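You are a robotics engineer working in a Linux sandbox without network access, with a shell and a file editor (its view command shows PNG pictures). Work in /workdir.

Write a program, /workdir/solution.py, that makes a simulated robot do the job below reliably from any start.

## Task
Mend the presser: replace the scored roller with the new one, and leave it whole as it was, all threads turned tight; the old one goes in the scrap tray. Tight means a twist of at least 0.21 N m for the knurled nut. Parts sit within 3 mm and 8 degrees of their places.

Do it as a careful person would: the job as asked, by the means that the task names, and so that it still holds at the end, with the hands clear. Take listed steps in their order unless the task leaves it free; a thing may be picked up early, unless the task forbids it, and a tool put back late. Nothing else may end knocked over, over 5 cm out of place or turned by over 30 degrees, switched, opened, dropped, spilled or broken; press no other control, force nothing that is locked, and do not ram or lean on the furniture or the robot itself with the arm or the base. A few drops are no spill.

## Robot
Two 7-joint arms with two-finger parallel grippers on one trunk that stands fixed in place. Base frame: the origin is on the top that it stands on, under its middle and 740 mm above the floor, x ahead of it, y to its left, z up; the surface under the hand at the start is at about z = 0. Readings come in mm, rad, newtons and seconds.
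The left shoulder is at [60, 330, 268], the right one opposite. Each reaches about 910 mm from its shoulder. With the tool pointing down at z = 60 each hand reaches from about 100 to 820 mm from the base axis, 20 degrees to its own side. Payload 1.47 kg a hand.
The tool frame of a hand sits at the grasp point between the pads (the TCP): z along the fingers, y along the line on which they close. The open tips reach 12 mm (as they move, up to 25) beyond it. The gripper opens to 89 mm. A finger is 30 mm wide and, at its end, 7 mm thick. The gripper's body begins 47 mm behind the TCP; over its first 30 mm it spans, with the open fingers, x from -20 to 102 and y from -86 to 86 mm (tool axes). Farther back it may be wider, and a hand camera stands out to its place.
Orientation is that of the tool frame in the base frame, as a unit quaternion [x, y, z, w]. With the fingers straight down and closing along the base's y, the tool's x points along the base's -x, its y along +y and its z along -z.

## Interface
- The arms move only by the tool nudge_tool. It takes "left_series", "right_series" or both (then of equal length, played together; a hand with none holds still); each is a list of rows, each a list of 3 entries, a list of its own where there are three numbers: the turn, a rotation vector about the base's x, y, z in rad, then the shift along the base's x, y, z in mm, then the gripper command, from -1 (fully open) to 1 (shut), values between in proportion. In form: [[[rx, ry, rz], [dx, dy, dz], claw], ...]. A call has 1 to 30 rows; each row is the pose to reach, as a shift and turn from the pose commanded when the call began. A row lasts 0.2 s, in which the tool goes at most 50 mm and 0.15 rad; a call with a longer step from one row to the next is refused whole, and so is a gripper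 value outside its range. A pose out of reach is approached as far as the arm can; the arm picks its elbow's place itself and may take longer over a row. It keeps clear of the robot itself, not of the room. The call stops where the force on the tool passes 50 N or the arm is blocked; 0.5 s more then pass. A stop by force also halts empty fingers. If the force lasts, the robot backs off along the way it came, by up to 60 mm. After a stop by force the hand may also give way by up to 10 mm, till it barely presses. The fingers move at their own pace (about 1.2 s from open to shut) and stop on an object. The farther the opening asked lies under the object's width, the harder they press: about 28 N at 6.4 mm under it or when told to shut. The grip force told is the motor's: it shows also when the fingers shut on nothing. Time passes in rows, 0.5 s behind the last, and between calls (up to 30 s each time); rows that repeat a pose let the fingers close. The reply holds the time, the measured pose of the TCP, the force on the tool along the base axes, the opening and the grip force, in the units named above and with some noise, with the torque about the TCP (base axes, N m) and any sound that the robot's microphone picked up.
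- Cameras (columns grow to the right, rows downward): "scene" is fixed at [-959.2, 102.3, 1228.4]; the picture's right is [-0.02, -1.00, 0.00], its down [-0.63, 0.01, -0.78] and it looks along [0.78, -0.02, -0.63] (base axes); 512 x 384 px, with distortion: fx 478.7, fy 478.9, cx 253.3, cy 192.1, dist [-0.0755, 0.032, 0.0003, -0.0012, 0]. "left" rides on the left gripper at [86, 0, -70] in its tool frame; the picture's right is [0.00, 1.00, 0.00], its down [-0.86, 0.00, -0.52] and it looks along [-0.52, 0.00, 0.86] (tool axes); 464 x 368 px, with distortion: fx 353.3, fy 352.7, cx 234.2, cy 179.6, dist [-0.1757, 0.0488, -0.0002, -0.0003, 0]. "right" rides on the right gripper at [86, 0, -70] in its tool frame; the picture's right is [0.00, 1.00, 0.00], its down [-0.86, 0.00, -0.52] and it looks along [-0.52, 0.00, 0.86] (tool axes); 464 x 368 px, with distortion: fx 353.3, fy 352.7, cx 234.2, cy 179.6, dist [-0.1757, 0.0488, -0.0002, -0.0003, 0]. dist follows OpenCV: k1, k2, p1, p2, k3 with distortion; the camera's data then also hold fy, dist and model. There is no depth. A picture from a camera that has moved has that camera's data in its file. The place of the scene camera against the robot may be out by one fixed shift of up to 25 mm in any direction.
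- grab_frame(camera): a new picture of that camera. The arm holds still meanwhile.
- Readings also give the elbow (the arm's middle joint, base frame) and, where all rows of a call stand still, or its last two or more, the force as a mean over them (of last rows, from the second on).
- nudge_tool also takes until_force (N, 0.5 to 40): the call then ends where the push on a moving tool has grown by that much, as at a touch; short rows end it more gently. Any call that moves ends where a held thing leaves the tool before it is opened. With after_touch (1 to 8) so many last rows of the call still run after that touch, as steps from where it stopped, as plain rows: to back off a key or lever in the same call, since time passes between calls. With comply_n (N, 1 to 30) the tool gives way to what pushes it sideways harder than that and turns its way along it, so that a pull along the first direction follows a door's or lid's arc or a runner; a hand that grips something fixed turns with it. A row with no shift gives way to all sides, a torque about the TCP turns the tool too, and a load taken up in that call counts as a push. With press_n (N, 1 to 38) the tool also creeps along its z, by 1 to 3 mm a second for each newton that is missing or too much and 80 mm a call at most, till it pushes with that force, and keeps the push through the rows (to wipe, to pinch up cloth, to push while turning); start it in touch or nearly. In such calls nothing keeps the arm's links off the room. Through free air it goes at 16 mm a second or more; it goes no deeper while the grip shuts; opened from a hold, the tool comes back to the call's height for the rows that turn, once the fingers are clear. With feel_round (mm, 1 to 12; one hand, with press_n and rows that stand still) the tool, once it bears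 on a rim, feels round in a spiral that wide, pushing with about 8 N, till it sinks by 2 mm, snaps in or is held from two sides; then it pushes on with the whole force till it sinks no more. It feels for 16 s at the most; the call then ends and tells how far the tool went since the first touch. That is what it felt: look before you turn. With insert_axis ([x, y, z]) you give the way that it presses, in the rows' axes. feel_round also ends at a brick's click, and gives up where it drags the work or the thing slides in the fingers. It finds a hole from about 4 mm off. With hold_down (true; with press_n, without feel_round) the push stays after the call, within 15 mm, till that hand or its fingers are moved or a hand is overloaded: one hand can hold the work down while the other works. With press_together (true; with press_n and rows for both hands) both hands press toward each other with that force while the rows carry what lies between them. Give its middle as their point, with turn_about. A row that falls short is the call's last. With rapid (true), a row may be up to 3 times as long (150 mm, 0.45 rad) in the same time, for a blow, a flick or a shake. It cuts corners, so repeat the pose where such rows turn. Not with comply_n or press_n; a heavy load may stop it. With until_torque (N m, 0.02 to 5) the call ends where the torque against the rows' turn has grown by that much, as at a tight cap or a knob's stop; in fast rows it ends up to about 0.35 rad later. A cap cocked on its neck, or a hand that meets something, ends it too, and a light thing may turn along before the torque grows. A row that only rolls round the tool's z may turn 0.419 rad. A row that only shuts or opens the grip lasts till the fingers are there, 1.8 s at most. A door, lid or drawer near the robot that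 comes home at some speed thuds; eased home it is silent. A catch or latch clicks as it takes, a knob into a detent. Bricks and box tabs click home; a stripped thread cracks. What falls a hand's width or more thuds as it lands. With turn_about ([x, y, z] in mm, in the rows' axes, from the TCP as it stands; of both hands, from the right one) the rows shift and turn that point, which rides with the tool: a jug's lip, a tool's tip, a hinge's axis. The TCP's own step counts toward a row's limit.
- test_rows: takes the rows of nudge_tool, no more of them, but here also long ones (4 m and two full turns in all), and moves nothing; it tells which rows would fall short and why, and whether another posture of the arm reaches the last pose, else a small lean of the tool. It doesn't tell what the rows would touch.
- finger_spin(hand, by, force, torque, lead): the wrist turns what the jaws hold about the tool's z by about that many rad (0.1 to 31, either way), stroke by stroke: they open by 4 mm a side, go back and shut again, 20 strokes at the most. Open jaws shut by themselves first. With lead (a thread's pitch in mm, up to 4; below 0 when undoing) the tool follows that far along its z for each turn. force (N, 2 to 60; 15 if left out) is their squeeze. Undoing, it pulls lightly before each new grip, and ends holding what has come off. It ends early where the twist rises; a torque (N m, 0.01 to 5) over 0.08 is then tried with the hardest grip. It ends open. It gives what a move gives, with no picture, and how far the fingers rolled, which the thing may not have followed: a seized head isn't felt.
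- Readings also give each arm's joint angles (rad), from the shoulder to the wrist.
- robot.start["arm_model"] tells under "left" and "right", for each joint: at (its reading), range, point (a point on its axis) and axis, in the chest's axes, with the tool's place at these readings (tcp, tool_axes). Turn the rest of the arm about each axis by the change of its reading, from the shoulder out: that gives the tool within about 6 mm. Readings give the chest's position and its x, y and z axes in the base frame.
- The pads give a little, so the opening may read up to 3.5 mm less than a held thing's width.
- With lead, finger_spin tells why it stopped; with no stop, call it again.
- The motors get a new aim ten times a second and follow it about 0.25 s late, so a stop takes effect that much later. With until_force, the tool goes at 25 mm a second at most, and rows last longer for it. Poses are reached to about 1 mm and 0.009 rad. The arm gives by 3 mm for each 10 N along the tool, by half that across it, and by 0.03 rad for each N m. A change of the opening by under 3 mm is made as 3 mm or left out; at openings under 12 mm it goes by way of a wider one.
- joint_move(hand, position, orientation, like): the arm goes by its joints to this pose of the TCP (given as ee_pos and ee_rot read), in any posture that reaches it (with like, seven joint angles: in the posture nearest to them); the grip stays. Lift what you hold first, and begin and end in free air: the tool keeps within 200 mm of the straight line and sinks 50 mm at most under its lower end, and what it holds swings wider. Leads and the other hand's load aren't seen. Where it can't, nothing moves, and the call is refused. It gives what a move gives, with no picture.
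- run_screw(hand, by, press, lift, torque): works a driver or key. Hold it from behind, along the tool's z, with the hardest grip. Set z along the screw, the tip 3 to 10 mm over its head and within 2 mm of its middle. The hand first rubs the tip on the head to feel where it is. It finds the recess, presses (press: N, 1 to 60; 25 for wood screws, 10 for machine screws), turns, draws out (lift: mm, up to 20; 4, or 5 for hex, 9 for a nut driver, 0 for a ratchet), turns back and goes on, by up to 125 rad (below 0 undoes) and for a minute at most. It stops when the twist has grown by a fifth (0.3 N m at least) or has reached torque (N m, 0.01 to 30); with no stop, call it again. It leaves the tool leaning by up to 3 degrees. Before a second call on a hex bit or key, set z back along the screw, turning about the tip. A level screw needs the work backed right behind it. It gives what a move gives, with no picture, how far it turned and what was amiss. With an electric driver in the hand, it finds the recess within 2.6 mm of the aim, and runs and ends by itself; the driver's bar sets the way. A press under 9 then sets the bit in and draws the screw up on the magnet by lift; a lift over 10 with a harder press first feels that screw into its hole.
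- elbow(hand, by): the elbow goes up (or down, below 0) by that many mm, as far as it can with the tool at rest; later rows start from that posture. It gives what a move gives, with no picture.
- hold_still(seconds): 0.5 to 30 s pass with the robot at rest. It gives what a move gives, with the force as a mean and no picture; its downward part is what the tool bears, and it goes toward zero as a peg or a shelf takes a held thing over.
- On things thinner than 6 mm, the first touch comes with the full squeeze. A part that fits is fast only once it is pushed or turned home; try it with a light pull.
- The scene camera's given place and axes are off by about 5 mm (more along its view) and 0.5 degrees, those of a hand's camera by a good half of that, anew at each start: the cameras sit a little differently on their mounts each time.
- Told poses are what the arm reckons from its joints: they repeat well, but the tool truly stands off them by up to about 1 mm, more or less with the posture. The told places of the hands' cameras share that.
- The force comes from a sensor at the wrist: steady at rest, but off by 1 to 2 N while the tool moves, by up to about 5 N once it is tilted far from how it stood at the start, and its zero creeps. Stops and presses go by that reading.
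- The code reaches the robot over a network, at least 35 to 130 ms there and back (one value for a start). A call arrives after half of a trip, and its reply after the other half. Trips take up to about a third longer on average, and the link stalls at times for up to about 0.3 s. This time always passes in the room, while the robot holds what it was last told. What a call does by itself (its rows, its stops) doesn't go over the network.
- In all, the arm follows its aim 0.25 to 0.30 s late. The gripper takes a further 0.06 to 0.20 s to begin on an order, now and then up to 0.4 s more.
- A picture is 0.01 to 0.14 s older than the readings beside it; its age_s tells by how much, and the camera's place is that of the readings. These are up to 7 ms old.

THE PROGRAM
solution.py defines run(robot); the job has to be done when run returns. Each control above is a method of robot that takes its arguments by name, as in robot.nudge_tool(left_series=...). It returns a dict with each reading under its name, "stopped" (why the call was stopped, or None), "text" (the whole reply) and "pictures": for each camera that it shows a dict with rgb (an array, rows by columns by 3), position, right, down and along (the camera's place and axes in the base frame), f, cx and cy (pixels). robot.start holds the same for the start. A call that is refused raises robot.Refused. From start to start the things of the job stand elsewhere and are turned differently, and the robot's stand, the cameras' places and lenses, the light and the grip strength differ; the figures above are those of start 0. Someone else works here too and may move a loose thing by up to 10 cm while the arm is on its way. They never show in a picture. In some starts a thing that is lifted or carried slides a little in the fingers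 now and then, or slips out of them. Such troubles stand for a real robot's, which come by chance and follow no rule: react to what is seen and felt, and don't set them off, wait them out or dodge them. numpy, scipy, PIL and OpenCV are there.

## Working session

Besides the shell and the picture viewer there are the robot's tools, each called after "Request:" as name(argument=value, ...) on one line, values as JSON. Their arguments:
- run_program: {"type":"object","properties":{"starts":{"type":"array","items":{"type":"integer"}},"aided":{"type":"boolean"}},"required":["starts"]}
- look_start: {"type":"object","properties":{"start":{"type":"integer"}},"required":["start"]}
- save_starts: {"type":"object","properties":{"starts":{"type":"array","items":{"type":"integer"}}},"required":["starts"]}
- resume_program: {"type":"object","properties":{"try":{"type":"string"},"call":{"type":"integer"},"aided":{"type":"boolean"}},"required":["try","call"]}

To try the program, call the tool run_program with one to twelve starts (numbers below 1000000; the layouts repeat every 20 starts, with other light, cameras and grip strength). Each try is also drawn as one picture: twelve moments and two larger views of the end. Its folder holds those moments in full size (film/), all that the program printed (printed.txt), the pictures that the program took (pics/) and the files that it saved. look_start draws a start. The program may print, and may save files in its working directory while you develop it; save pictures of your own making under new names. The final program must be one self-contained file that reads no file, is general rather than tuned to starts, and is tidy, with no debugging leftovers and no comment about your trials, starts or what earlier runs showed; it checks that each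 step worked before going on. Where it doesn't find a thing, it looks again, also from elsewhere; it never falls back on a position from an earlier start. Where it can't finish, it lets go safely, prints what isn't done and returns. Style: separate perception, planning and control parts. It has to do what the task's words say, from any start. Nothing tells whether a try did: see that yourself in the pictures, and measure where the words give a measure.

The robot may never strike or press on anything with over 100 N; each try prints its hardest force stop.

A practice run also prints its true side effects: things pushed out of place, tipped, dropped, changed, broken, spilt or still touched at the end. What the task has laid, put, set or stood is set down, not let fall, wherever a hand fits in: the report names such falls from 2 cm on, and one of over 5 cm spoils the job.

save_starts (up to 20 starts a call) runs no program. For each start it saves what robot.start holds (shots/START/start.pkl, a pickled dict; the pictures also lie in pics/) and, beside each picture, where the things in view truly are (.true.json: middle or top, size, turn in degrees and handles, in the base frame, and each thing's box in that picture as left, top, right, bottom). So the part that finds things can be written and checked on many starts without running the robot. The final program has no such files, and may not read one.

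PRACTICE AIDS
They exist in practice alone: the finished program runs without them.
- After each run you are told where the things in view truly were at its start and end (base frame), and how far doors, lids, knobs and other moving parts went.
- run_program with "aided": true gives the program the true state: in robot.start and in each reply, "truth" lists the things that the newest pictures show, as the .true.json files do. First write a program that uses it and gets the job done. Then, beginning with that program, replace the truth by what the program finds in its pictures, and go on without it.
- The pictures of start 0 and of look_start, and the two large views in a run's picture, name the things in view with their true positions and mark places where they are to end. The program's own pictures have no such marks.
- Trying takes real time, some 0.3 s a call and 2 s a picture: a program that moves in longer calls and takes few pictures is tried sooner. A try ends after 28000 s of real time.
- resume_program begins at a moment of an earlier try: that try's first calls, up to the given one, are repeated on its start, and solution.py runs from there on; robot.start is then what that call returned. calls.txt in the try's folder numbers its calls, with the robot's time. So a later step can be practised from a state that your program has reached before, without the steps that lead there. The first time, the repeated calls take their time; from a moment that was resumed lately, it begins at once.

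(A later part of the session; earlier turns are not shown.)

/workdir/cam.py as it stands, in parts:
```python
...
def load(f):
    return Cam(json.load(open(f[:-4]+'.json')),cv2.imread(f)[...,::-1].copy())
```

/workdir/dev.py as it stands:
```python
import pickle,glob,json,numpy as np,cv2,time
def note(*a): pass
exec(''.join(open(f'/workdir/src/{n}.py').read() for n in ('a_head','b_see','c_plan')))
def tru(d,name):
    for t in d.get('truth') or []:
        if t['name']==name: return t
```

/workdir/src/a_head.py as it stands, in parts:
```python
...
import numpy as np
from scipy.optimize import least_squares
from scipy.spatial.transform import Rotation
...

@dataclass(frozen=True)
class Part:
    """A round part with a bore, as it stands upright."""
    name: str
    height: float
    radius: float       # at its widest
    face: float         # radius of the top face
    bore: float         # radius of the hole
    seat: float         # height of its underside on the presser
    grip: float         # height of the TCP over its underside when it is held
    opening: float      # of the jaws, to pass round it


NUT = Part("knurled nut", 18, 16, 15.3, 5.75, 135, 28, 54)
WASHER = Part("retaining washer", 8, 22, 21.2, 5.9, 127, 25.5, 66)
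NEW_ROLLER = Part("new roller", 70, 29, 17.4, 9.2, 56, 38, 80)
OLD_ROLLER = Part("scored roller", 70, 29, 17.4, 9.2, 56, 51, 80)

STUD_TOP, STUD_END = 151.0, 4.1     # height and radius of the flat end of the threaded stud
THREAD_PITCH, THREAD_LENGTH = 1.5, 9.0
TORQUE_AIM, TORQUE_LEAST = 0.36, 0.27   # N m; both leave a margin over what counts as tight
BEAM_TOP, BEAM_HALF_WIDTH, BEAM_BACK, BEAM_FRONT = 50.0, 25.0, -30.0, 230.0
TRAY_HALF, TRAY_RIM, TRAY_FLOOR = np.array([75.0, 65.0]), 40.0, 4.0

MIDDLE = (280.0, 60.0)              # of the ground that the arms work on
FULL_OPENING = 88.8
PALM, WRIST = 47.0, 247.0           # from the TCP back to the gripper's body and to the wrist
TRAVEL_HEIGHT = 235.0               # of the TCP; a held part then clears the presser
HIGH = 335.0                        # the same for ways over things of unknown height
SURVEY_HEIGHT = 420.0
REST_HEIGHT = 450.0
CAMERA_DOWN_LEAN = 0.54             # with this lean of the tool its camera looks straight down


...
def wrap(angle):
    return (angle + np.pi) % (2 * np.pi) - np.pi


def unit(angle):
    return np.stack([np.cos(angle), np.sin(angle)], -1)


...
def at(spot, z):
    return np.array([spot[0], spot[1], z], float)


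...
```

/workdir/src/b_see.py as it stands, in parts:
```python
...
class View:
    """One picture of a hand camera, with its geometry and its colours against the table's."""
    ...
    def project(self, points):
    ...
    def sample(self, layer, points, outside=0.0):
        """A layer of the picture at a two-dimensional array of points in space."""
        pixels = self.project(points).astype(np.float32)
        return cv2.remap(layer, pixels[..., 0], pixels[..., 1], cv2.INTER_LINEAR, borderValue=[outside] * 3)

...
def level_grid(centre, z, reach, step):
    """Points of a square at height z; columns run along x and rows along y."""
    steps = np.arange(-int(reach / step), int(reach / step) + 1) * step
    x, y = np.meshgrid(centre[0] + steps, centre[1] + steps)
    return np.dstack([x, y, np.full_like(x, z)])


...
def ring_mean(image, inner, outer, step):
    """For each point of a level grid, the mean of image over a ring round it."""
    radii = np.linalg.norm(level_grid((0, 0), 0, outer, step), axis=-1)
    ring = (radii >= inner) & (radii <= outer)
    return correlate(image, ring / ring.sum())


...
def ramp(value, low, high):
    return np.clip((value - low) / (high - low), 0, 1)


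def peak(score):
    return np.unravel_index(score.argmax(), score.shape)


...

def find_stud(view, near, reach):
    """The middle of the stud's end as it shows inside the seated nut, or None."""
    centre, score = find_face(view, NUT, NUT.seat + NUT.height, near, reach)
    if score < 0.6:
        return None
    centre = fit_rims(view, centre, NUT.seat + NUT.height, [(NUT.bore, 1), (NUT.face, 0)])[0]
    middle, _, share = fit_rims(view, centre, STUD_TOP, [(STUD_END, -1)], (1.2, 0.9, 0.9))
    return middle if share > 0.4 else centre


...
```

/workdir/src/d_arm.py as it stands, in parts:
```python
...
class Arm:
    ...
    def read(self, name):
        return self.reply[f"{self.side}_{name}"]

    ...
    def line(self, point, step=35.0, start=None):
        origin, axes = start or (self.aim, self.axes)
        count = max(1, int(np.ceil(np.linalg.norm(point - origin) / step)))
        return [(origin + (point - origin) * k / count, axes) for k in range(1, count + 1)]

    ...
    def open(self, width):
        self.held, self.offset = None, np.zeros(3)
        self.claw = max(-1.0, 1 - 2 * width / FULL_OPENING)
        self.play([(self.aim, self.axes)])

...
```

View /workdir/pics/m55.png

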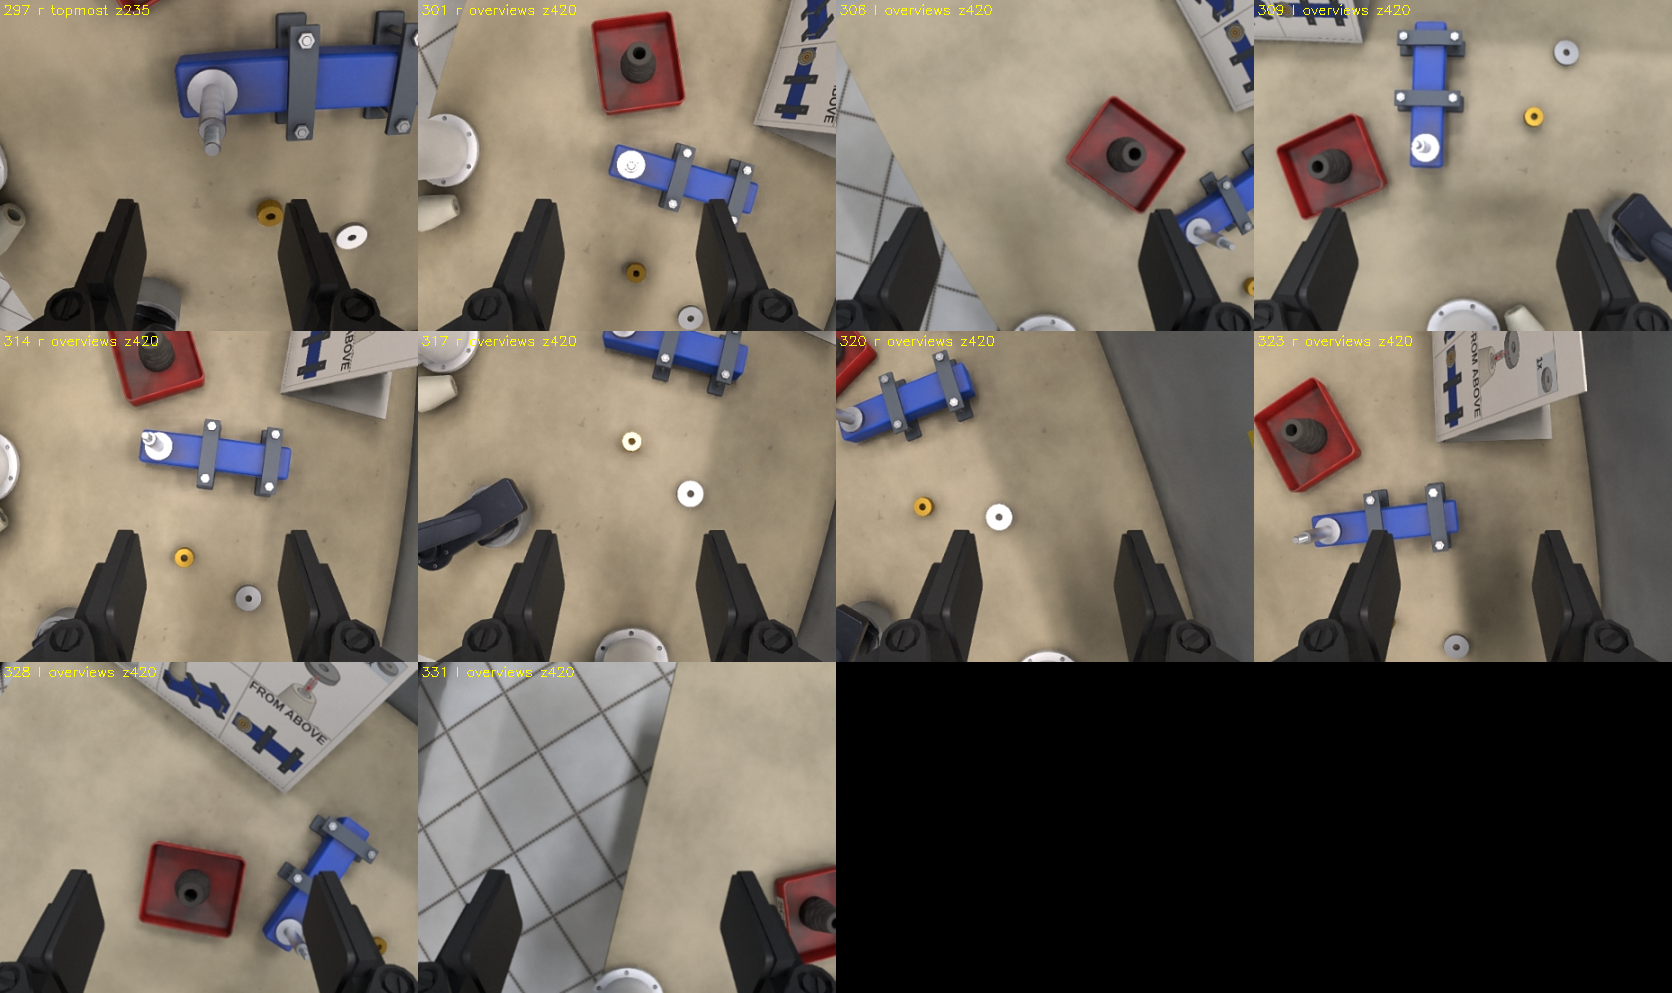

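View /workdir/pics/m61.png

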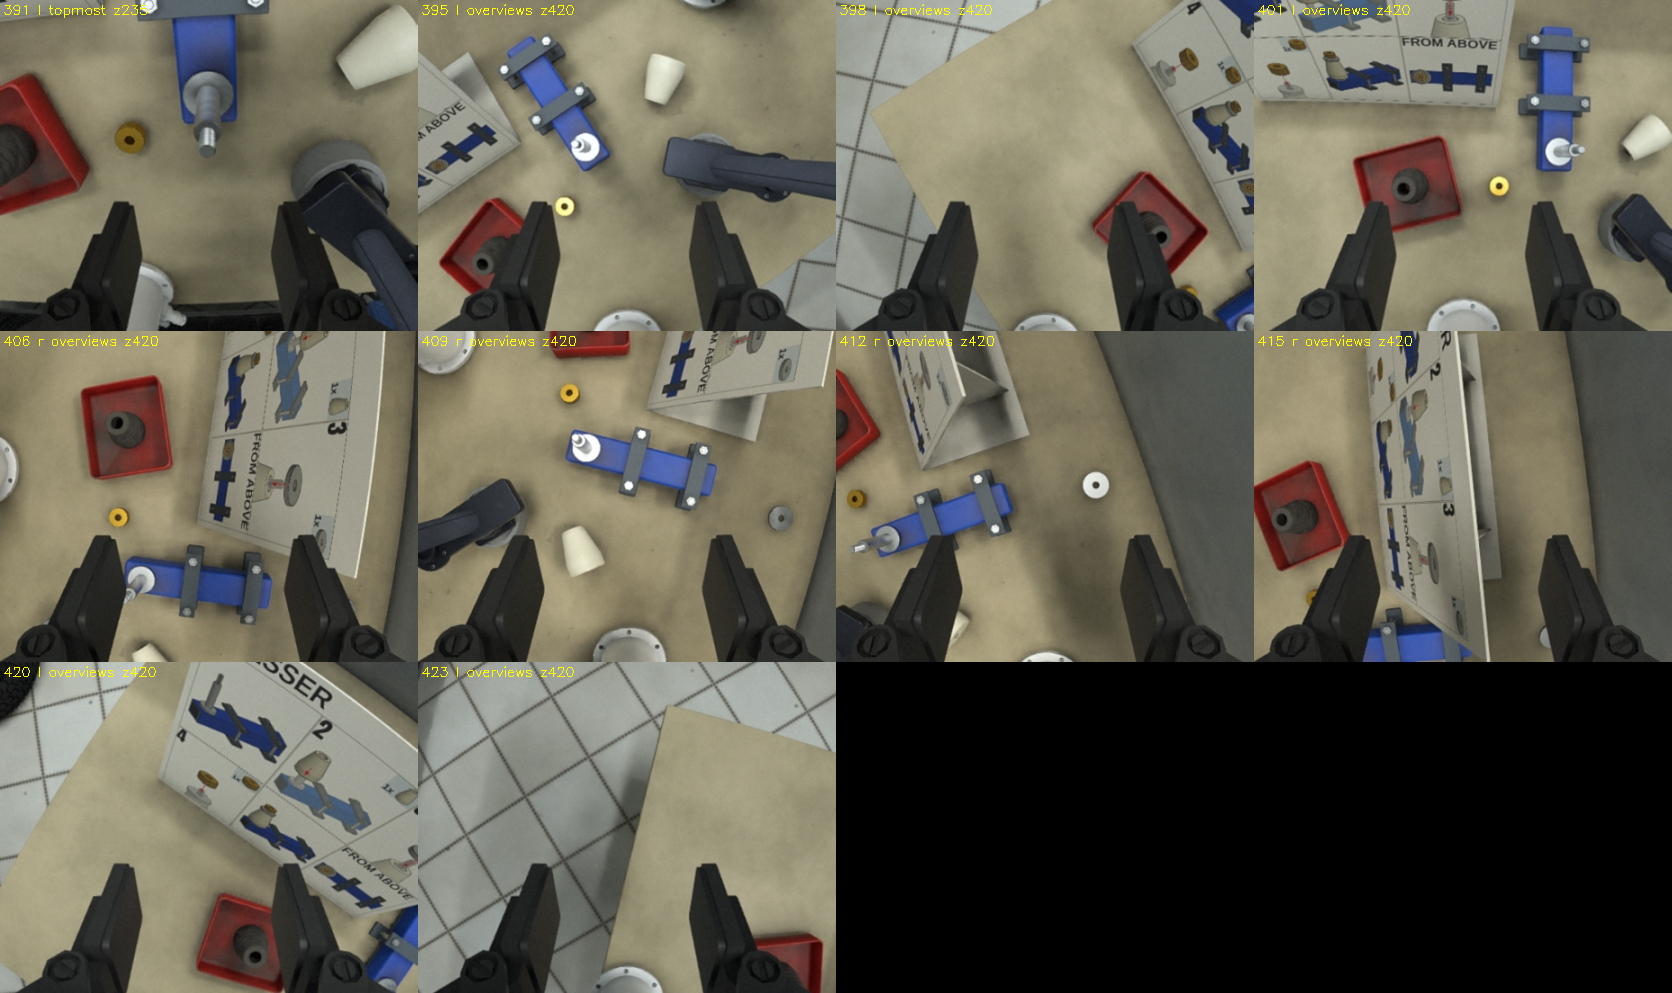

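```bash
cd /workdir && for r in runs/01[5-9]_*; do grep -E "slipped|    now " $r/log.txt | grep -A2 slipped | grep -v "^--" | sed "s#^#$(basename $r) #" | cut -c1-150 | grep -E "now|slipped" > /tmp/x; if [ -s /tmp/x ]; then grep -E -B1 "left the tool|! width.*-> (0|1?[0-9])\.|slipped" $r/log.txt | grep -E "! width" | sed "s#^#$(basename $r) #" | cut -c1-120; cat /tmp/x | grep now; echo; fi; done
```

```text
019_start47 181 300s   ! width 43.70 -> 17.10 retaining washer [247.70 250.60 235.00]
019_start47 187 310s     now retaining washer [263.00 283.00 4.00] tilt 0 was [188.00 10.00 131.00]
019_start47 222 367s     now scored roller [355.00 104.00 39.00] tilt 0 was [375.00 92.00 319.00]

019_start49 172 299s   ! width 43.60 -> 27.70 retaining washer [259.70 80.50 235.70]
019_start49 320 508s   ! width 29.20 -> 0.00 knurled nut [360.60 380.10 63.50]
019_start49 198 339s     now retaining washer [179.00 -40.00 4.00] tilt 0 was [179.00 -39.00 213.00]
019_start49 226 379s     now scored roller [442.00 185.00 39.00] tilt 0 was [468.00 179.00 316.00]
019_start49 327 520s     now knurled nut [405.00 365.00 9.00] tilt 180 was [359.00 381.00 9.00]
019_start49 410 738s     now knurled nut [259.00 81.00 144.00] tilt 180 was [259.00 80.00 173.00]

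019_start50 152 271s   ! width 31.60 -> 0.00 knurled nut [187.90 10.10 224.80]
019_start50 159 283s     now knurled nut [188.00 10.00 153.00] tilt 0 was [188.00 10.00 144.00]
019_start50 223 440s     now knurled nut [428.00 -210.00 9.00] tilt 0 was [428.00 -210.00 218.00]
019_start50 294 545s     now scored roller [268.00 136.00 39.00] tilt 0 was [287.00 120.00 319.00]
019_start50 322 584s     now roller [108.00 -85.00 35.00] tilt 0 was [109.00 -88.00 35.00]
019_start50 357 635s     now roller [188.00 10.00 91.00] tilt 0 was [108.00 -85.00 35.00]

019_start54 176 304s   ! width 41.60 -> 18.80 retaining washer [188.00 10.00 187.40]
019_start54 206 345s     now retaining washer [248.00 250.00 4.00] tilt 0 was [248.00 250.00 213.00]
019_start54 237 396s     now scored roller [391.00 131.00 39.00] tilt 0 was [415.00 137.00 318.00]

019_start55 152 264s   ! width 30.70 -> 0.00 knurled nut [330.00 151.30 223.20]
019_start55 291 529s   ! width 57.10 -> 18.70 new roller [328.30 150.90 235.30]
019_start55 159 276s     now knurled nut [330.00 151.00 153.00] tilt 0 was [330.00 151.00 144.00]
019_start55 214 414s     now knurled nut [250.00 -8.00 9.00] tilt 0 was [249.00 -8.00 219.00]
019_start55 297 537s     now roller [4.00 244.00 25.00] tilt 101 was [116.00 19.00 35.00]

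019_start59 161 279s   ! width 31.90 -> 0.00 knurled nut [316.20 -39.70 234.40]
019_start59 299 478s   ! width 44.00 -> 6.70 retaining washer [472.30 -22.20 167.20]
019_start59 373 580s     now roller [176.00 140.00 91.00] tilt 0 was [179.00 -3.00 35.00]
019_start59 373 580s     now scored roller [253.00 396.00 39.00] tilt 0 was [176.00 140.00 91.00]

019_start61 279 427s   ! width 57.20 -> 0.00 new roller [107.90 -90.90 235.10]
019_start61 385 524s   ! width 58.10 -> 20.00 new roller [108.00 90.20 234.90]
019_start61 285 439s     now roller [75.00 165.00 35.00] tilt 0 was [116.00 -169.00 35.00]
019_start61 391 535s     now roller [94.00 -119.00 26.00] tilt 101 was [68.00 130.00 232.00]

019_start63 270 423s   ! width 58.00 -> 28.10 new roller [39.90 -100.20 168.90]
019_start63 277 434s     now roller [10.00 -77.00 35.00] tilt 0 was [39.00 -100.00 35.00]
grep: runs/017_start23/log.txt: No such file or directory
```

```bash
cd /workdir && for r in runs/01[3-9]_*; do [ -f $r/log.txt ] && grep -E "    now |STEP" $r/log.txt | awk -v r=$(basename $r) '/STEP/{s=$4" "$5" "$6" "$7; next} {print r, s, "|", $0}' | grep -vE "now (knurled nut|retaining washer|scored roller|roller) .*(\[(188|259|330|176)\.00 (10|81|151|190|140|80)\.00|\.00 (2[01][0-9]|31[0-9])\.00\]$)" | cut -c1-170; done | head -60
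```

```text
016_start21 putting the scored roller | 202 353s     now scored roller [310.00 212.00 39.00] tilt 0 was [309.00 212.00 113.00]
016_start23 putting the scored roller | 204 361s     now scored roller [250.00 218.00 39.00] tilt 0 was [250.00 217.00 131.00]
016_start27 putting the scored roller | 206 356s     now scored roller [355.00 104.00 39.00] tilt 0 was [355.00 104.00 132.00]
016_start32 putting the scored roller | 170 324s     now scored roller [259.00 485.00 39.00] tilt 0 was [259.00 485.00 130.00]
016_start32 starting the nut  | 253 443s     now knurled nut [236.00 -24.00 9.00] tilt 0 was [236.00 49.00 9.00]
018_start41 taking off the washer | 179 322s     now leaflet [548.00 54.00 133.00] tilt 0 was [521.00 99.00 133.00]
018_start41 fitting the new roller | 249 419s     now roller [73.00 -131.00 35.00] tilt 0 was [116.00 -169.00 35.00]
018_start42 refitting the washer  | 297 497s     now retaining washer [189.00 10.00 131.00] tilt 0 was [188.00 9.00 158.00]
018_start44 refitting the washer  | 273 439s     now retaining washer [484.00 172.00 4.00] tilt 0 was [479.00 160.00 4.00]
018_start44 refitting and tightening the | 341 536s     now knurled nut [356.00 141.00 9.00] tilt 0 was [359.00 140.00 9.00]
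018_start45 refitting the washer  | 290 506s     now retaining washer [188.00 11.00 131.00] tilt 0 was [188.00 9.00 167.00]
018_start46 refitting and tightening the | 307 503s     now knurled nut [197.00 172.00 9.00] tilt 0 was [128.00 110.00 9.00]
018_start47 fitting the new roller | 315 464s     now roller [473.00 -220.00 35.00] tilt 0 was [289.00 251.00 233.00]
018_start49 putting the scored roller | 211 369s     now scored roller [445.00 185.00 39.00] tilt 0 was [465.00 179.00 309.00]
018_start49 fitting the new roller | 238 408s     now roller [239.00 -170.00 35.00] tilt 0 was [237.00 -166.00 35.00]
018_start50 taking off the washer | 186 324s     now leaflet [542.00 201.00 133.00] tilt 0 was [556.00 86.00 133.00]
018_start50 taking off the washer | 193 333s     now scrap tray [196.00 196.00 20.00] tilt 0 was [267.00 135.00 20.00]
018_start50 taking off the washer | 193 333s     now leaflet [495.00 178.00 133.00] tilt 0 was [542.00 201.00 133.00]
018_start50 putting the scored roller | 222 370s     now retaining washer [459.00 39.00 4.00] tilt 0 was [457.00 45.00 4.00]
018_start50 putting the scored roller | 222 370s     now leaflet [500.00 167.00 133.00] tilt 0 was [495.00 178.00 133.00]
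018_start50 putting the scored roller | 226 374s     now retaining washer [581.00 -175.00 4.00] tilt 0 was [459.00 39.00 4.00]
018_start50 putting the scored roller | 226 374s     now knurled nut [504.00 -240.00 9.00] tilt 0 was [449.00 -170.00 9.00]
018_start50 putting the scored roller | 226 374s     now leaflet [566.00 -31.00 139.00] tilt 4 was [500.00 167.00 133.00]
018_start50 putting the scored roller | 230 379s     now knurled nut [516.00 -248.00 10.00] tilt 0 was [504.00 -240.00 9.00]
018_start50 putting the scored roller | 230 379s     now leaflet [566.00 -43.00 152.00] tilt 14 was [566.00 -31.00 139.00]
018_start50 putting the scored roller | 234 382s     now leaflet [543.00 -19.00 133.00] tilt 0 was [566.00 -43.00 152.00]
018_start50 putting the scored roller | 240 392s     now leaflet [567.00 21.00 133.00] tilt 0 was [543.00 -19.00 133.00]
018_start51 fitting the new roller | 245 444s     now roller [262.00 -127.00 35.00] tilt 0 was [266.00 -132.00 35.00]
018_start53 fitting the new roller | 251 440s     now roller [329.00 152.00 91.00] tilt 0 was [151.00 34.00 35.00]
019_start47 fitting the new roller | 285 422s     now roller [109.00 -90.00 35.00] tilt 0 was [108.00 -89.00 232.00]
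019_start49 refitting and tightening the | 327 520s     now knurled nut [405.00 365.00 9.00] tilt 180 was [359.00 381.00 9.00]
019_start50 fitting the new roller | 322 584s     now roller [108.00 -85.00 35.00] tilt 0 was [109.00 -88.00 35.00]
019_start50 refitting the washer  | 403 701s     now retaining washer [188.00 11.00 131.00] tilt 0 was [189.00 10.00 158.00]
019_start55 putting the scored roller | 265 489s     now scored roller [419.00 286.00 39.00] tilt 0 was [446.00 285.00 320.00]
019_start55 fitting the new roller | 297 537s     now roller [4.00 244.00 25.00] tilt 101 was [116.00 19.00 35.00]
019_start58 refitting the washer  | 297 476s     now retaining washer [187.00 10.00 131.00] tilt 0 was [187.00 9.00 167.00]
019_start61 fitting the new roller | 285 439s     now roller [75.00 165.00 35.00] tilt 0 was [116.00 -169.00 35.00]
019_start61 fitting the new roller | 391 535s     now roller [94.00 -119.00 26.00] tilt 101 was [68.00 130.00 232.00]
019_start63 fitting the new roller | 277 434s     now roller [10.00 -77.00 35.00] tilt 0 was [39.00 -100.00 35.00]
```

```bash
cd /workdir && cat runs/019_start56/log.txt | cut -c1-150 | grep -v "in hand" | head -90; tail -3 runs/019_start56/calls.txt
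```

```text
0 0s STEP finding the presser, the tray and the new roller
18 30s search new roller [648.60 224.00] 0.04
18 30s search new roller [100.80 -125.50] 1.03
33 37s twists left [-1.40 2.10]
46 37s twists right [-2.10 1.40]
68 64s cal left 7 [188.10 10.18] [2.20 -0.10 2.47] [-0.06 0.00 0.04] 0.44
93 98s cal right 7 [188.02 9.90] [1.45 1.20 3.40] [0.18 -0.02 0.01] 0.32
93 98s STEP taking off the nut
96 103s topmost knurled nut
151 265s undone 144.00
156 267s park knurled nut [168.02 109.90] 0.00 35.51
162 278s down knurled nut True 0.36
168 285s     now knurled nut [168.00 110.00 9.00] tilt 0 was [168.00 110.00 216.00]
168 285s topmost retaining washer
168 285s STEP taking off the washer
171 287s topmost retaining washer
182 298s park retaining washer [428.02 -230.10] 0.79 40.48
188 310s down retaining washer True 0.30
194 319s     now retaining washer [429.00 -230.00 4.00] tilt 0 was [428.00 -230.00 213.00]
194 319s    top 123 0.00 0.93
194 319s topmost scored roller
194 319s STEP putting the scored roller in the scrap tray
197 321s    top 123 0.00 0.92
197 321s topmost scored roller
201 328s stance scored roller left 0.00 0.00 18.48 [307.00 149.00 70.00]
209 348s stance scored roller left 0.00 0.00 18.48 [307.00 149.00 70.00]
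217 361s down scored roller True -0.20
221 365s stance scored roller left 0.00 0.00 18.44 [307.00 146.00 70.00]
225 369s     now scored roller [307.00 145.00 39.00] tilt 0 was [327.00 134.00 319.00]
225 369s    dark 2944
225 369s STEP fitting the new roller
228 372s    top 113 0.61 0.56
228 372s topmost None
233 372s stance new roller left 0.52 0.00 6.05 [100.80 -125.50 38.00]
238 376s see new roller 0.95 [2.00 -2.00]
242 383s see new roller 0.94 [0.00 -1.00]
246 388s see new roller 0.88 [0.00 0.00]
256 409s roller True 66.30 [0.18 -0.27] [188.20 10.00 104.10]
263 416s     now roller [188.00 10.00 91.00] tilt 0 was [102.00 -128.00 35.00]
263 416s    top 113 0.00 -0.06
263 416s topmost new roller
263 416s STEP refitting the washer
266 418s    top 113 0.00 -0.07
266 418s topmost new roller
270 424s stance retaining washer right 0.26 0.00 0.81 [428.02 -230.10 25.50]
271 426s high way [234.91 -400.21 450.03] [428.02 -230.10]
276 432s see retaining washer 1.08 [0.00 0.00]
281 442s see retaining washer 1.08 [0.00 0.00]
285 446s see retaining washer 1.07 [0.00 0.00]
295 460s hold 1.04 0.47 0.88 [-0.28 0.10 18.10] 26.10
298 467s washer True 126.40 [0.27 0.62]
304 472s     now retaining washer [188.00 10.00 131.00] tilt 0 was [188.00 10.00 167.00]
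304 472s topmost retaining washer
304 472s STEP refitting and tightening the nut
307 474s topmost retaining washer
308 474s stance knurled nut right 0.00 0.00 15.42 [168.02 109.90 28.00]
313 479s see knurled nut 1.04 [0.00 0.00]
318 489s see knurled nut 0.95 [1.00 1.00]
322 493s see knurled nut 0.93 [0.00 0.00]
333 508s hold 0.99 -1.12 0.88 [-0.68 0.31 10.50] 28.50
336 513s nut True 143.90 [0.23 0.12]
337 518s turned 142.80 [0.01 -0.17] [-1.20 -1.30 3.10] [-0.08 -0.02 0.04]
380 669s   > nudge_tool right stopped in row 7 (right hand): the torque grew by the amount asked; the commanded pose is now the measured one [] [187.9
380 669s snug 135.00 -1.37 [-0.31 0.00 -0.07]
387 680s tight 0.38 0.01 2
392 685s     now knurled nut [188.00 10.00 144.00] tilt 0 was [188.00 10.00 173.00]
393 686.1 s nudge_tool
394 688.9 s nudge_tool
395 692.3 s nudge_tool
```

```bash
cd /workdir && ls shots | tr '\n' ' '; ls shots/0 shots/0/pics; python - <<'E'
import json,glob
for t in json.load(open(glob.glob('shots/0/pics/*scene.true.json')[0])): print(t) if isinstance(t,dict) else print(t)
E
```

```text
0 1 10 11 12 13 14 15 16 17 18 19 2 3 4 5 6 7 8 9 shots/0:
pics
start.pkl

shots/0/pics:
000_left.json
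000_left.png
000_left.true.json
000_right.json
000_right.png
000_right.true.json
000_scene.json
000_scene.png
000_scene.true.json
time_s
things
```

```bash
cd /workdir && python - <<'E'
import json,glob,numpy as np,cv2
for t in json.load(open('shots/0/pics/000_scene.true.json'))['things']: print({k:v for k,v in t.items() if k!='box'})
T=[]
for s in range(20):
    im=np.full((400,330,3),255,np.uint8); P=lambda p:(int((p[0]+200)/3),int((650-p[1])/3))
    th={}
    for f in glob.glob(f'shots/{s}/pics/*.true.json'):
        for t in json.load(open(f))['things']: th[t['name']]=t
    for n,t in th.items():
        c=t.get('centre') or t.get('top') or t.get('middle')
        if c is None or 'size' not in t: continue
        a=np.radians(t.get('turn',0) or 0); R=np.array([[np.cos(a),-np.sin(a)],[np.sin(a),np.cos(a)]]); h=np.array(t['size'][:2])/2
        cv2.polylines(im,[np.array([P(c[:2]+R@(h*k)) for k in ((1,1),(1,-1),(-1,-1),(-1,1))])],True,{'roller':(0,160,0),'scrap tray':(0,0,255),'leaflet':(255,0,255)}.get(n,(200,100,0)),1)
    for b in ((60,330),(60,-330)): cv2.circle(im,P(b),21,(0,0,0),1)
    cv2.circle(im,P((0,0)),16,(0,0,0),1); cv2.putText(im,str(s),(5,20),0,.7,(0,0,0),2)
    cv2.line(im,P((200,-600)),P((800,0)),(120,120,120),1); cv2.rectangle(im,(0,0),(329,399),(0,0,0),1)
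    T.append(im)
cv2.imwrite('pics/lay.png',np.vstack([np.hstack(T[i:i+5]) for i in range(0,20,5)]))
E
```

```text
{'name': 'roller', 'centre': [239.0, -132.0, 35.0], 'size': [58.0, 58.0, 70.0], 'yaw': 88.0, 'tilt': 0, 'foot_top_z': [0.0, 70.0]}
{'name': 'retaining washer', 'centre': [259.0, 81.0, 131.0], 'size': [44.0, 44.0, 8.0], 'yaw': -135.0, 'tilt': 0, 'foot_top_z': [127.0, 135.0]}
{'name': 'knurled nut', 'centre': [259.0, 81.0, 144.0], 'size': [32.0, 30.0, 18.0], 'yaw': -135.0, 'tilt': 0, 'foot_top_z': [135.0, 153.0]}
{'name': 'scored roller', 'centre': [259.0, 81.0, 91.0], 'size': [58.0, 58.0, 70.0], 'yaw': -135.0, 'tilt': 0, 'foot_top_z': [56.0, 126.0]}
{'name': 'scrap', 'top': [363.0, 221.0, 4.0], 'size': [144.0, 124.0], 'yaw': -151.0}
{'name': 'scrap tray', 'centre': [363.0, 221.0, 20.0], 'size': [150.0, 130.0, 40.0], 'yaw': -151.0, 'tilt': 0, 'foot_top_z': [0.0, 40.0]}
{'name': 'leaflet', 'centre': [688.0, 175.0, 133.0], 'size': [420.0, 193.0, 265.0], 'yaw': -137.0, 'tilt': 0, 'foot_top_z': [0.0, 265.0]}
```

View /workdir/pics/lay.png

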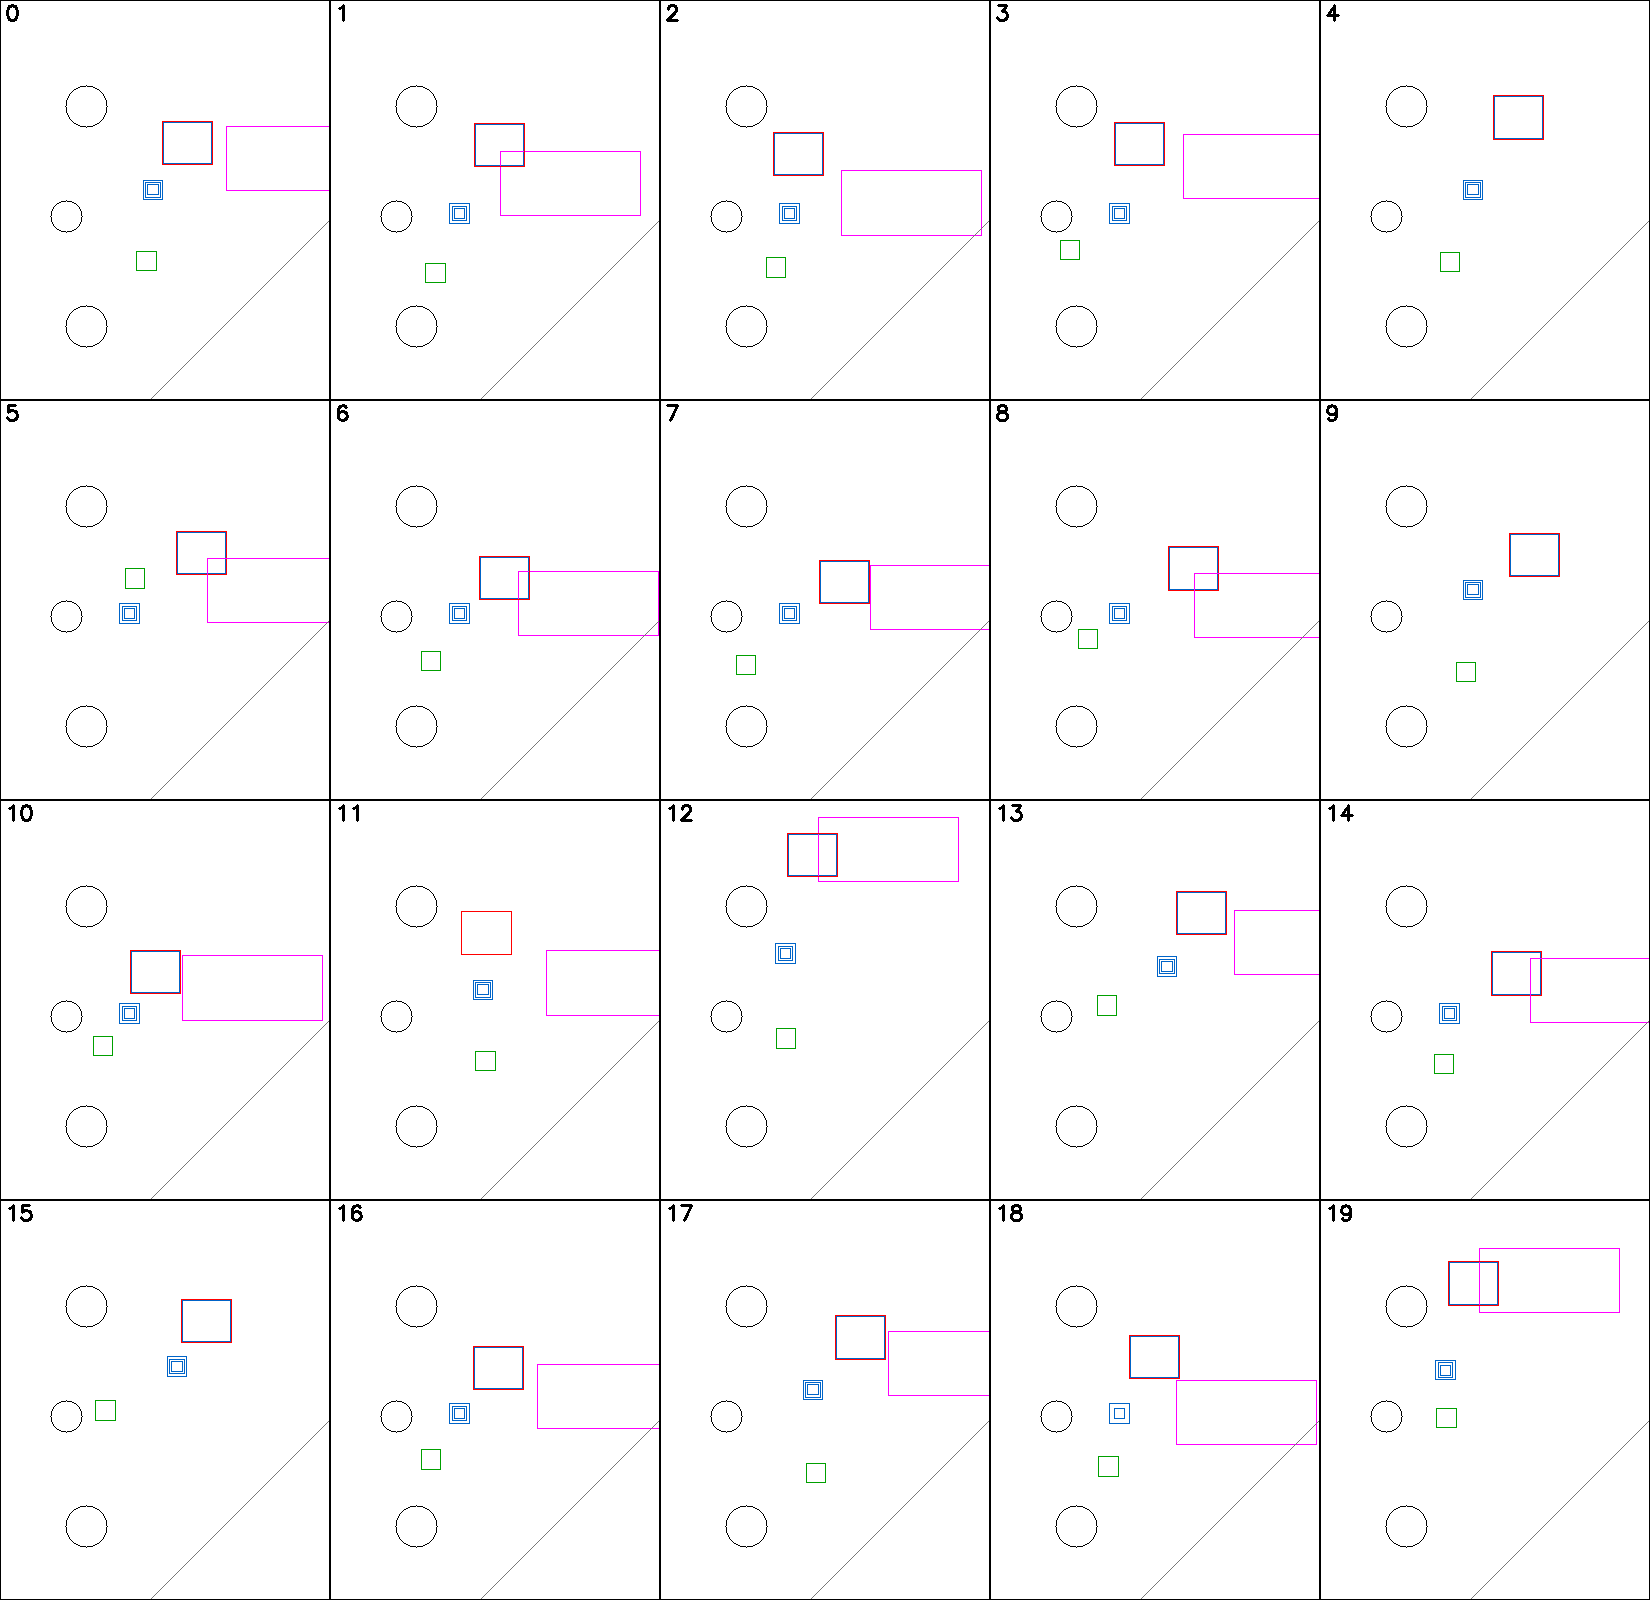

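```bash
cd /workdir && cp -r src src_019 && cat > t5.py <<'E'
exec(open('dev.py').read())
def load(run):
    S=pickle.load(open(f'runs/{run}/shots.pkl','rb'))
    for d in S: d['rgb']=cv2.imdecode(d['rgb'],1)
    return S
rows=[]
for run,ns in (('019_start61',(391,395,401,409)),('019_start55',(297,301,309))):
    for d in load(run):
        if d['n'] in ns:
            v=View(d,d['mount'],d['tint']); t=tru(d,'roller'); print(run,d['n'],t and (t['centre'],t['yaw'],t['size']))
            if not t: continue
            c=v.project(np.array(t['centre'],float)).astype(int)
            def crop(a): 
                a=cv2.copyMakeBorder(a,80,80,80,80,cv2.BORDER_CONSTANT); return cv2.resize(a[c[1]+20:c[1]+140,c[0]+20:c[0]+140],(220,220))
            g=lambda a,lo,hi: cv2.applyColorMap((ramp(a,lo,hi)*255).astype(np.uint8),cv2.COLORMAP_JET)
            rows.append(np.vstack([crop(d['rgb'][...,::-1].copy()),crop(g(v.blueness,-.2,.4)),crop(g(v.redness,-.15,.15)),crop(g(v.shade,-.6,.6))]))
cv2.imwrite('pics/m.png',np.hstack(rows))
E
python t5.py
```

```text
019_start61 391 ([94.0, -119.0, 26.0], -12.0, [58.0, 58.0, 70.0])
019_start61 395 ([94.0, -119.0, 26.0], -12.0, [58.0, 58.0, 70.0])
019_start61 401 ([94.0, -119.0, 26.0], -12.0, [58.0, 58.0, 70.0])
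019_start61 409 ([94.0, -119.0, 26.0], -12.0, [58.0, 58.0, 70.0])
019_start55 297 ([4.0, 244.0, 25.0], 62.0, [58.0, 58.0, 70.0])
019_start55 301 ([4.0, 244.0, 25.0], 63.0, [58.0, 58.0, 70.0])
019_start55 309 ([4.0, 244.0, 25.0], 63.0, [58.0, 58.0, 70.0])
```

View /workdir/pics/m.png

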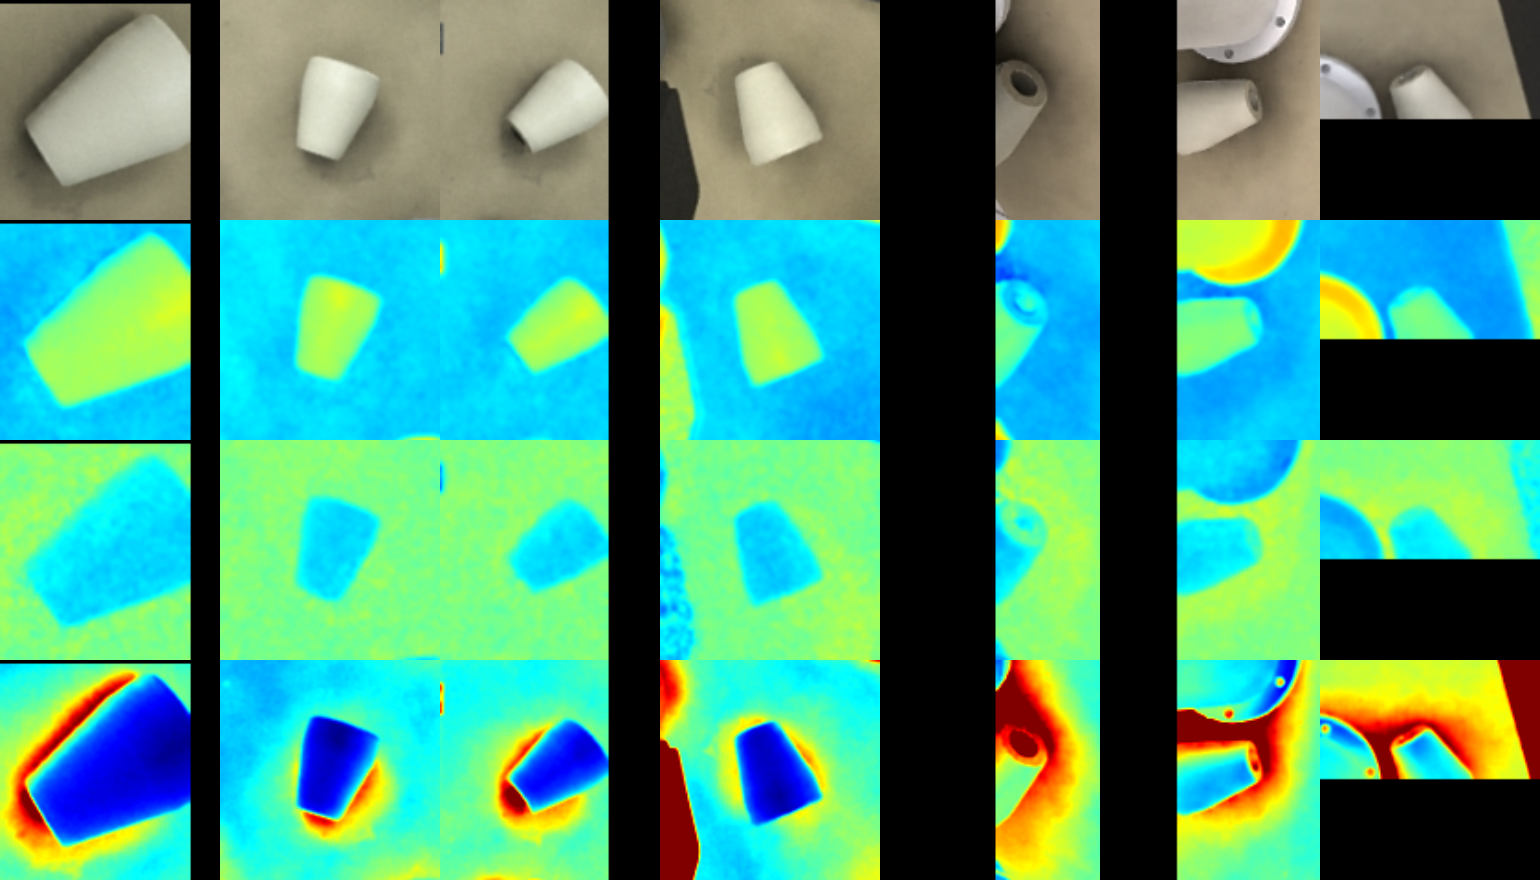

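```bash
cd /workdir && python - <<'E'
import re
p='src/a_head.py'; s=open(p).read()
old=s[s.index('@dataclass(frozen=True)\nclass Part'):s.index('STUD_TOP, STUD_END')]
new='''@dataclass(frozen=True)
class Part:
    """A round part with a bore, as it stands upright."""
    name: str
    profile: tuple      # (height, radius) along its side, from the underside up
    bore: float         # radius of the hole
    seat: float         # height of its underside on the presser
    grip: float         # height of the TCP over its underside when it is held
    opening: float      # of the jaws, to pass round it
    slant: float = 0.0  # of its axis from upright when it lies on its side; 0 if it cannot

    @property
    def height(self):
        return self.profile[-1][0]

    @property
    def face(self):
        return self.profile[-1][1]

    @property
    def radius(self):
        return max(radius for _, radius in self.profile)


ROLLER_PROFILE = ((0, 27), (5, 29), (20, 28), (45, 23), (70, 17.4))
NUT = Part("knurled nut", ((0, 15.3), (9, 16), (18, 15.3)), 5.75, 135, 28, 54, np.pi / 2)
WASHER = Part("retaining washer", ((0, 21.2), (4, 22), (8, 21.2)), 5.9, 127, 25.5, 66)
NEW_ROLLER = Part("new roller", ROLLER_PROFILE, 9.2, 56, 38, 80, 1.76)
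OLD_ROLLER = Part("scored roller", ROLLER_PROFILE, 9.2, 56, 51, 80, 1.76)

'''
s=s.replace(old,new)
s+='''

@dataclass
class Pose:
    """How a part rests on a level surface: upright, or on its side with its top end toward yaw."""
    part: Part
    spot: np.ndarray    # under the point of its axis at which it is taken
    level: float = 0.0
    yaw: float | None = None

    @property
    def lying(self):
        return self.yaw is not None

    @property
    def top(self):
        return self.level + (2 * self.part.radius if self.lying else self.part.height)

    def axes(self):
        """The part's own axes as columns, the last one along its bore."""
        return Rotation.from_euler("ZY", [self.yaw, self.part.slant]).as_matrix() if self.lying else np.eye(3)

    def surface(self):
        """Points on rings round the part's side."""
        rays = unit(np.arange(20) * np.pi / 10)
        points = np.vstack([np.insert(radius * rays, 2, height - self.part.height / 3, axis=1)
                            for height, radius in self.part.profile]) @ self.axes().T
        return points + at(self.spot, self.level - points[:, 2].min())

    def grip_point(self, lean=0.0):
        """Where the TCP goes to take the part; a leant hand needs more room for its fingertips."""
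        return at(self.spot, self.level + (LYING_GRIP if self.lying else self.part.grip) + 10 * abs(lean))
'''
s=s.replace("FULL_OPENING = 88.8\n","FULL_OPENING = 88.8\nLYING_GRIP = 28.0                   # height of the TCP for a part that lies on its side\n")
open(p,'w').write(s)
p='src/b_see.py'; s=open(p).read()
s=s.replace('''def find_stud(view''','''def likeness(view, part):
    """How much each pixel has the colour of a part's side."""
    if part is NUT:
        return ramp(-view.blueness, 0.05, 0.25) * ramp(-view.redness, -0.6, -0.4)
    grey = ramp(view.blueness - view.redness, 0.04, 0.11) * ramp(-view.blueness, -0.6, -0.45)
    if part is NEW_ROLLER:
        return grey * ramp(-view.shade, -0.7, -0.4) * ramp(-view.blueness, -0.3, -0.2)
    return grey * ramp(view.shade, 0.3, 0.6)


def outline_match(view, layer, pose):
    """How much a layer falls off across the outline that a part has in that pose."""
    corners = cv2.convexHull(view.project(pose.surface()).astype(np.float32))[:, 0]
    corners = np.vstack([corners, corners[:1]])
    run = np.r_[0, np.cumsum(np.linalg.norm(np.diff(corners, axis=0), axis=-1))]
    outline = np.stack([np.interp(np.arange(60) * run[-1] / 60, run, corners[:, k]) for k in (0, 1)], -1)
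    pixels = outline.mean(0) + (outline - outline.mean(0)) * np.array([0.6, 0.8, 0.93, 1.07, 1.2])[:, None, None]
    values = cv2.remap(layer, *cv2.split(pixels.astype(np.float32)), cv2.INTER_LINEAR).mean(1)
    return float(values @ [0.25, 0.35, 0.4, -0.55, -0.45])


def find_lying(view, part, level, near, reach, allowed):
    """The likeliest pose of a part that lies on its side within reach of near, with its score."""
    layer, step = likeness(view, part).astype(np.float32), part.radius / 10
    grid = level_grid(near, level + part.radius, reach + 3 * part.radius, step)
    seen, outer = view.sample(layer, grid), np.hypot(part.radius, part.height / 2) + 4
    blobs = ((ring_mean(seen, 0, 0.7 * min(part.radius, part.height / 2), step) - ring_mean(seen, outer, outer + 12, step))
             * ring_mean(view.sample(view.bare, grid) + (view.sample(view.redness, grid) > 0.5), outer, outer + 12, step)
             * allowed(grid) * (np.linalg.norm(grid[..., :2] - near[:2], axis=-1) <= reach))

    def mismatch(unknown):
        return -outline_match(view, layer, Pose(part, unknown[:2], level, unknown[2] / part.radius))

    yaws = np.arange(12) * np.pi / 6
    guesses = np.c_[grid[peak(blobs)][:2] - unit(yaws) * part.height / 6, yaws * part.radius]
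    fit = min((minimize(mismatch, guess, method="Nelder-Mead",
                        options=dict(initial_simplex=guess + 2 * step * np.eye(4, 3), xatol=0.3, fatol=0.003))
               for guess in sorted(guesses, key=mismatch)[:4]), key=lambda fit: fit.fun)
    return Pose(part, fit.x[:2], level, wrap(fit.x[2] / part.radius)), -fit.fun * (blobs.max() > 0.1)


def find_stud(view''')
open(p,'w').write(s)
p='src/a_head.py'; s=open(p).read()
s=s.replace("import least_squares","import least_squares, minimize"); open(p,'w').write(s)
E
cat > t5.py <<'E'
exec(open('dev.py').read())
def load(run):
    S=pickle.load(open(f'runs/{run}/shots.pkl','rb'))
    for d in S: d['rgb']=cv2.imdecode(d['rgb'],1)
    return S
rows=[]
for run,ns in (('019_start61',(391,395,401,409)),('019_start55',(297,301,309))):
    for d in load(run):
        if d['n'] in ns:
            v=View(d,d['mount'],d['tint']); t=tru(d,'roller'); t0=time.time()
            pose,sc=find_lying(v,NEW_ROLLER,0,v.position,330,lambda g:True)
            print(run,d['n'],t['centre'],t['yaw'],np.round(pose.spot+unit(pose.yaw)*11.5,1),round(np.degrees(pose.yaw)),round(sc,2),round(time.time()-t0,2))
            im=cv2.resize(d['rgb'][...,::-1].copy(),None,fx=3,fy=3,interpolation=cv2.INTER_CUBIC)
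            h=cv2.convexHull(((v.project(pose.surface())+.5)*3-.5).astype(np.float32))[:,0]; cv2.polylines(im,[np.rint(h*8).astype(int)],True,(0,0,255),1,cv2.LINE_AA,3)
            c=h.mean(0).astype(int); im=cv2.copyMakeBorder(im,200,200,200,200,cv2.BORDER_CONSTANT); rows.append(im[c[1]:c[1]+400,c[0]:c[0]+400])
rows.append(rows[0]*0)
cv2.imwrite('pics/m.png',np.vstack([np.hstack(rows[:4]),np.hstack(rows[4:])]))
E
python t5.py
```

```text
019_start61 391 [94.0, -119.0, 26.0] -12.0 [  92.4 -117.7] 82 0.89 0.08
019_start61 395 [94.0, -119.0, 26.0] -12.0 [  93.7 -119.6] 83 0.92 0.06
019_start61 401 [94.0, -119.0, 26.0] -12.0 [  92.9 -122.4] 83 0.89 0.06
019_start61 409 [94.0, -119.0, 26.0] -12.0 [  94.9 -118.3] 83 0.91 0.05
019_start55 297 [4.0, 244.0, 25.0] 62.0 [300.8 -96.4] -106 0.28 0.07
019_start55 301 [4.0, 244.0, 25.0] 63.0 [329.8 156.2] -117 0.21 0.05
019_start55 309 [4.0, 244.0, 25.0] 63.0 [ 297.4 -133.7] 125 0.35 0.06
```

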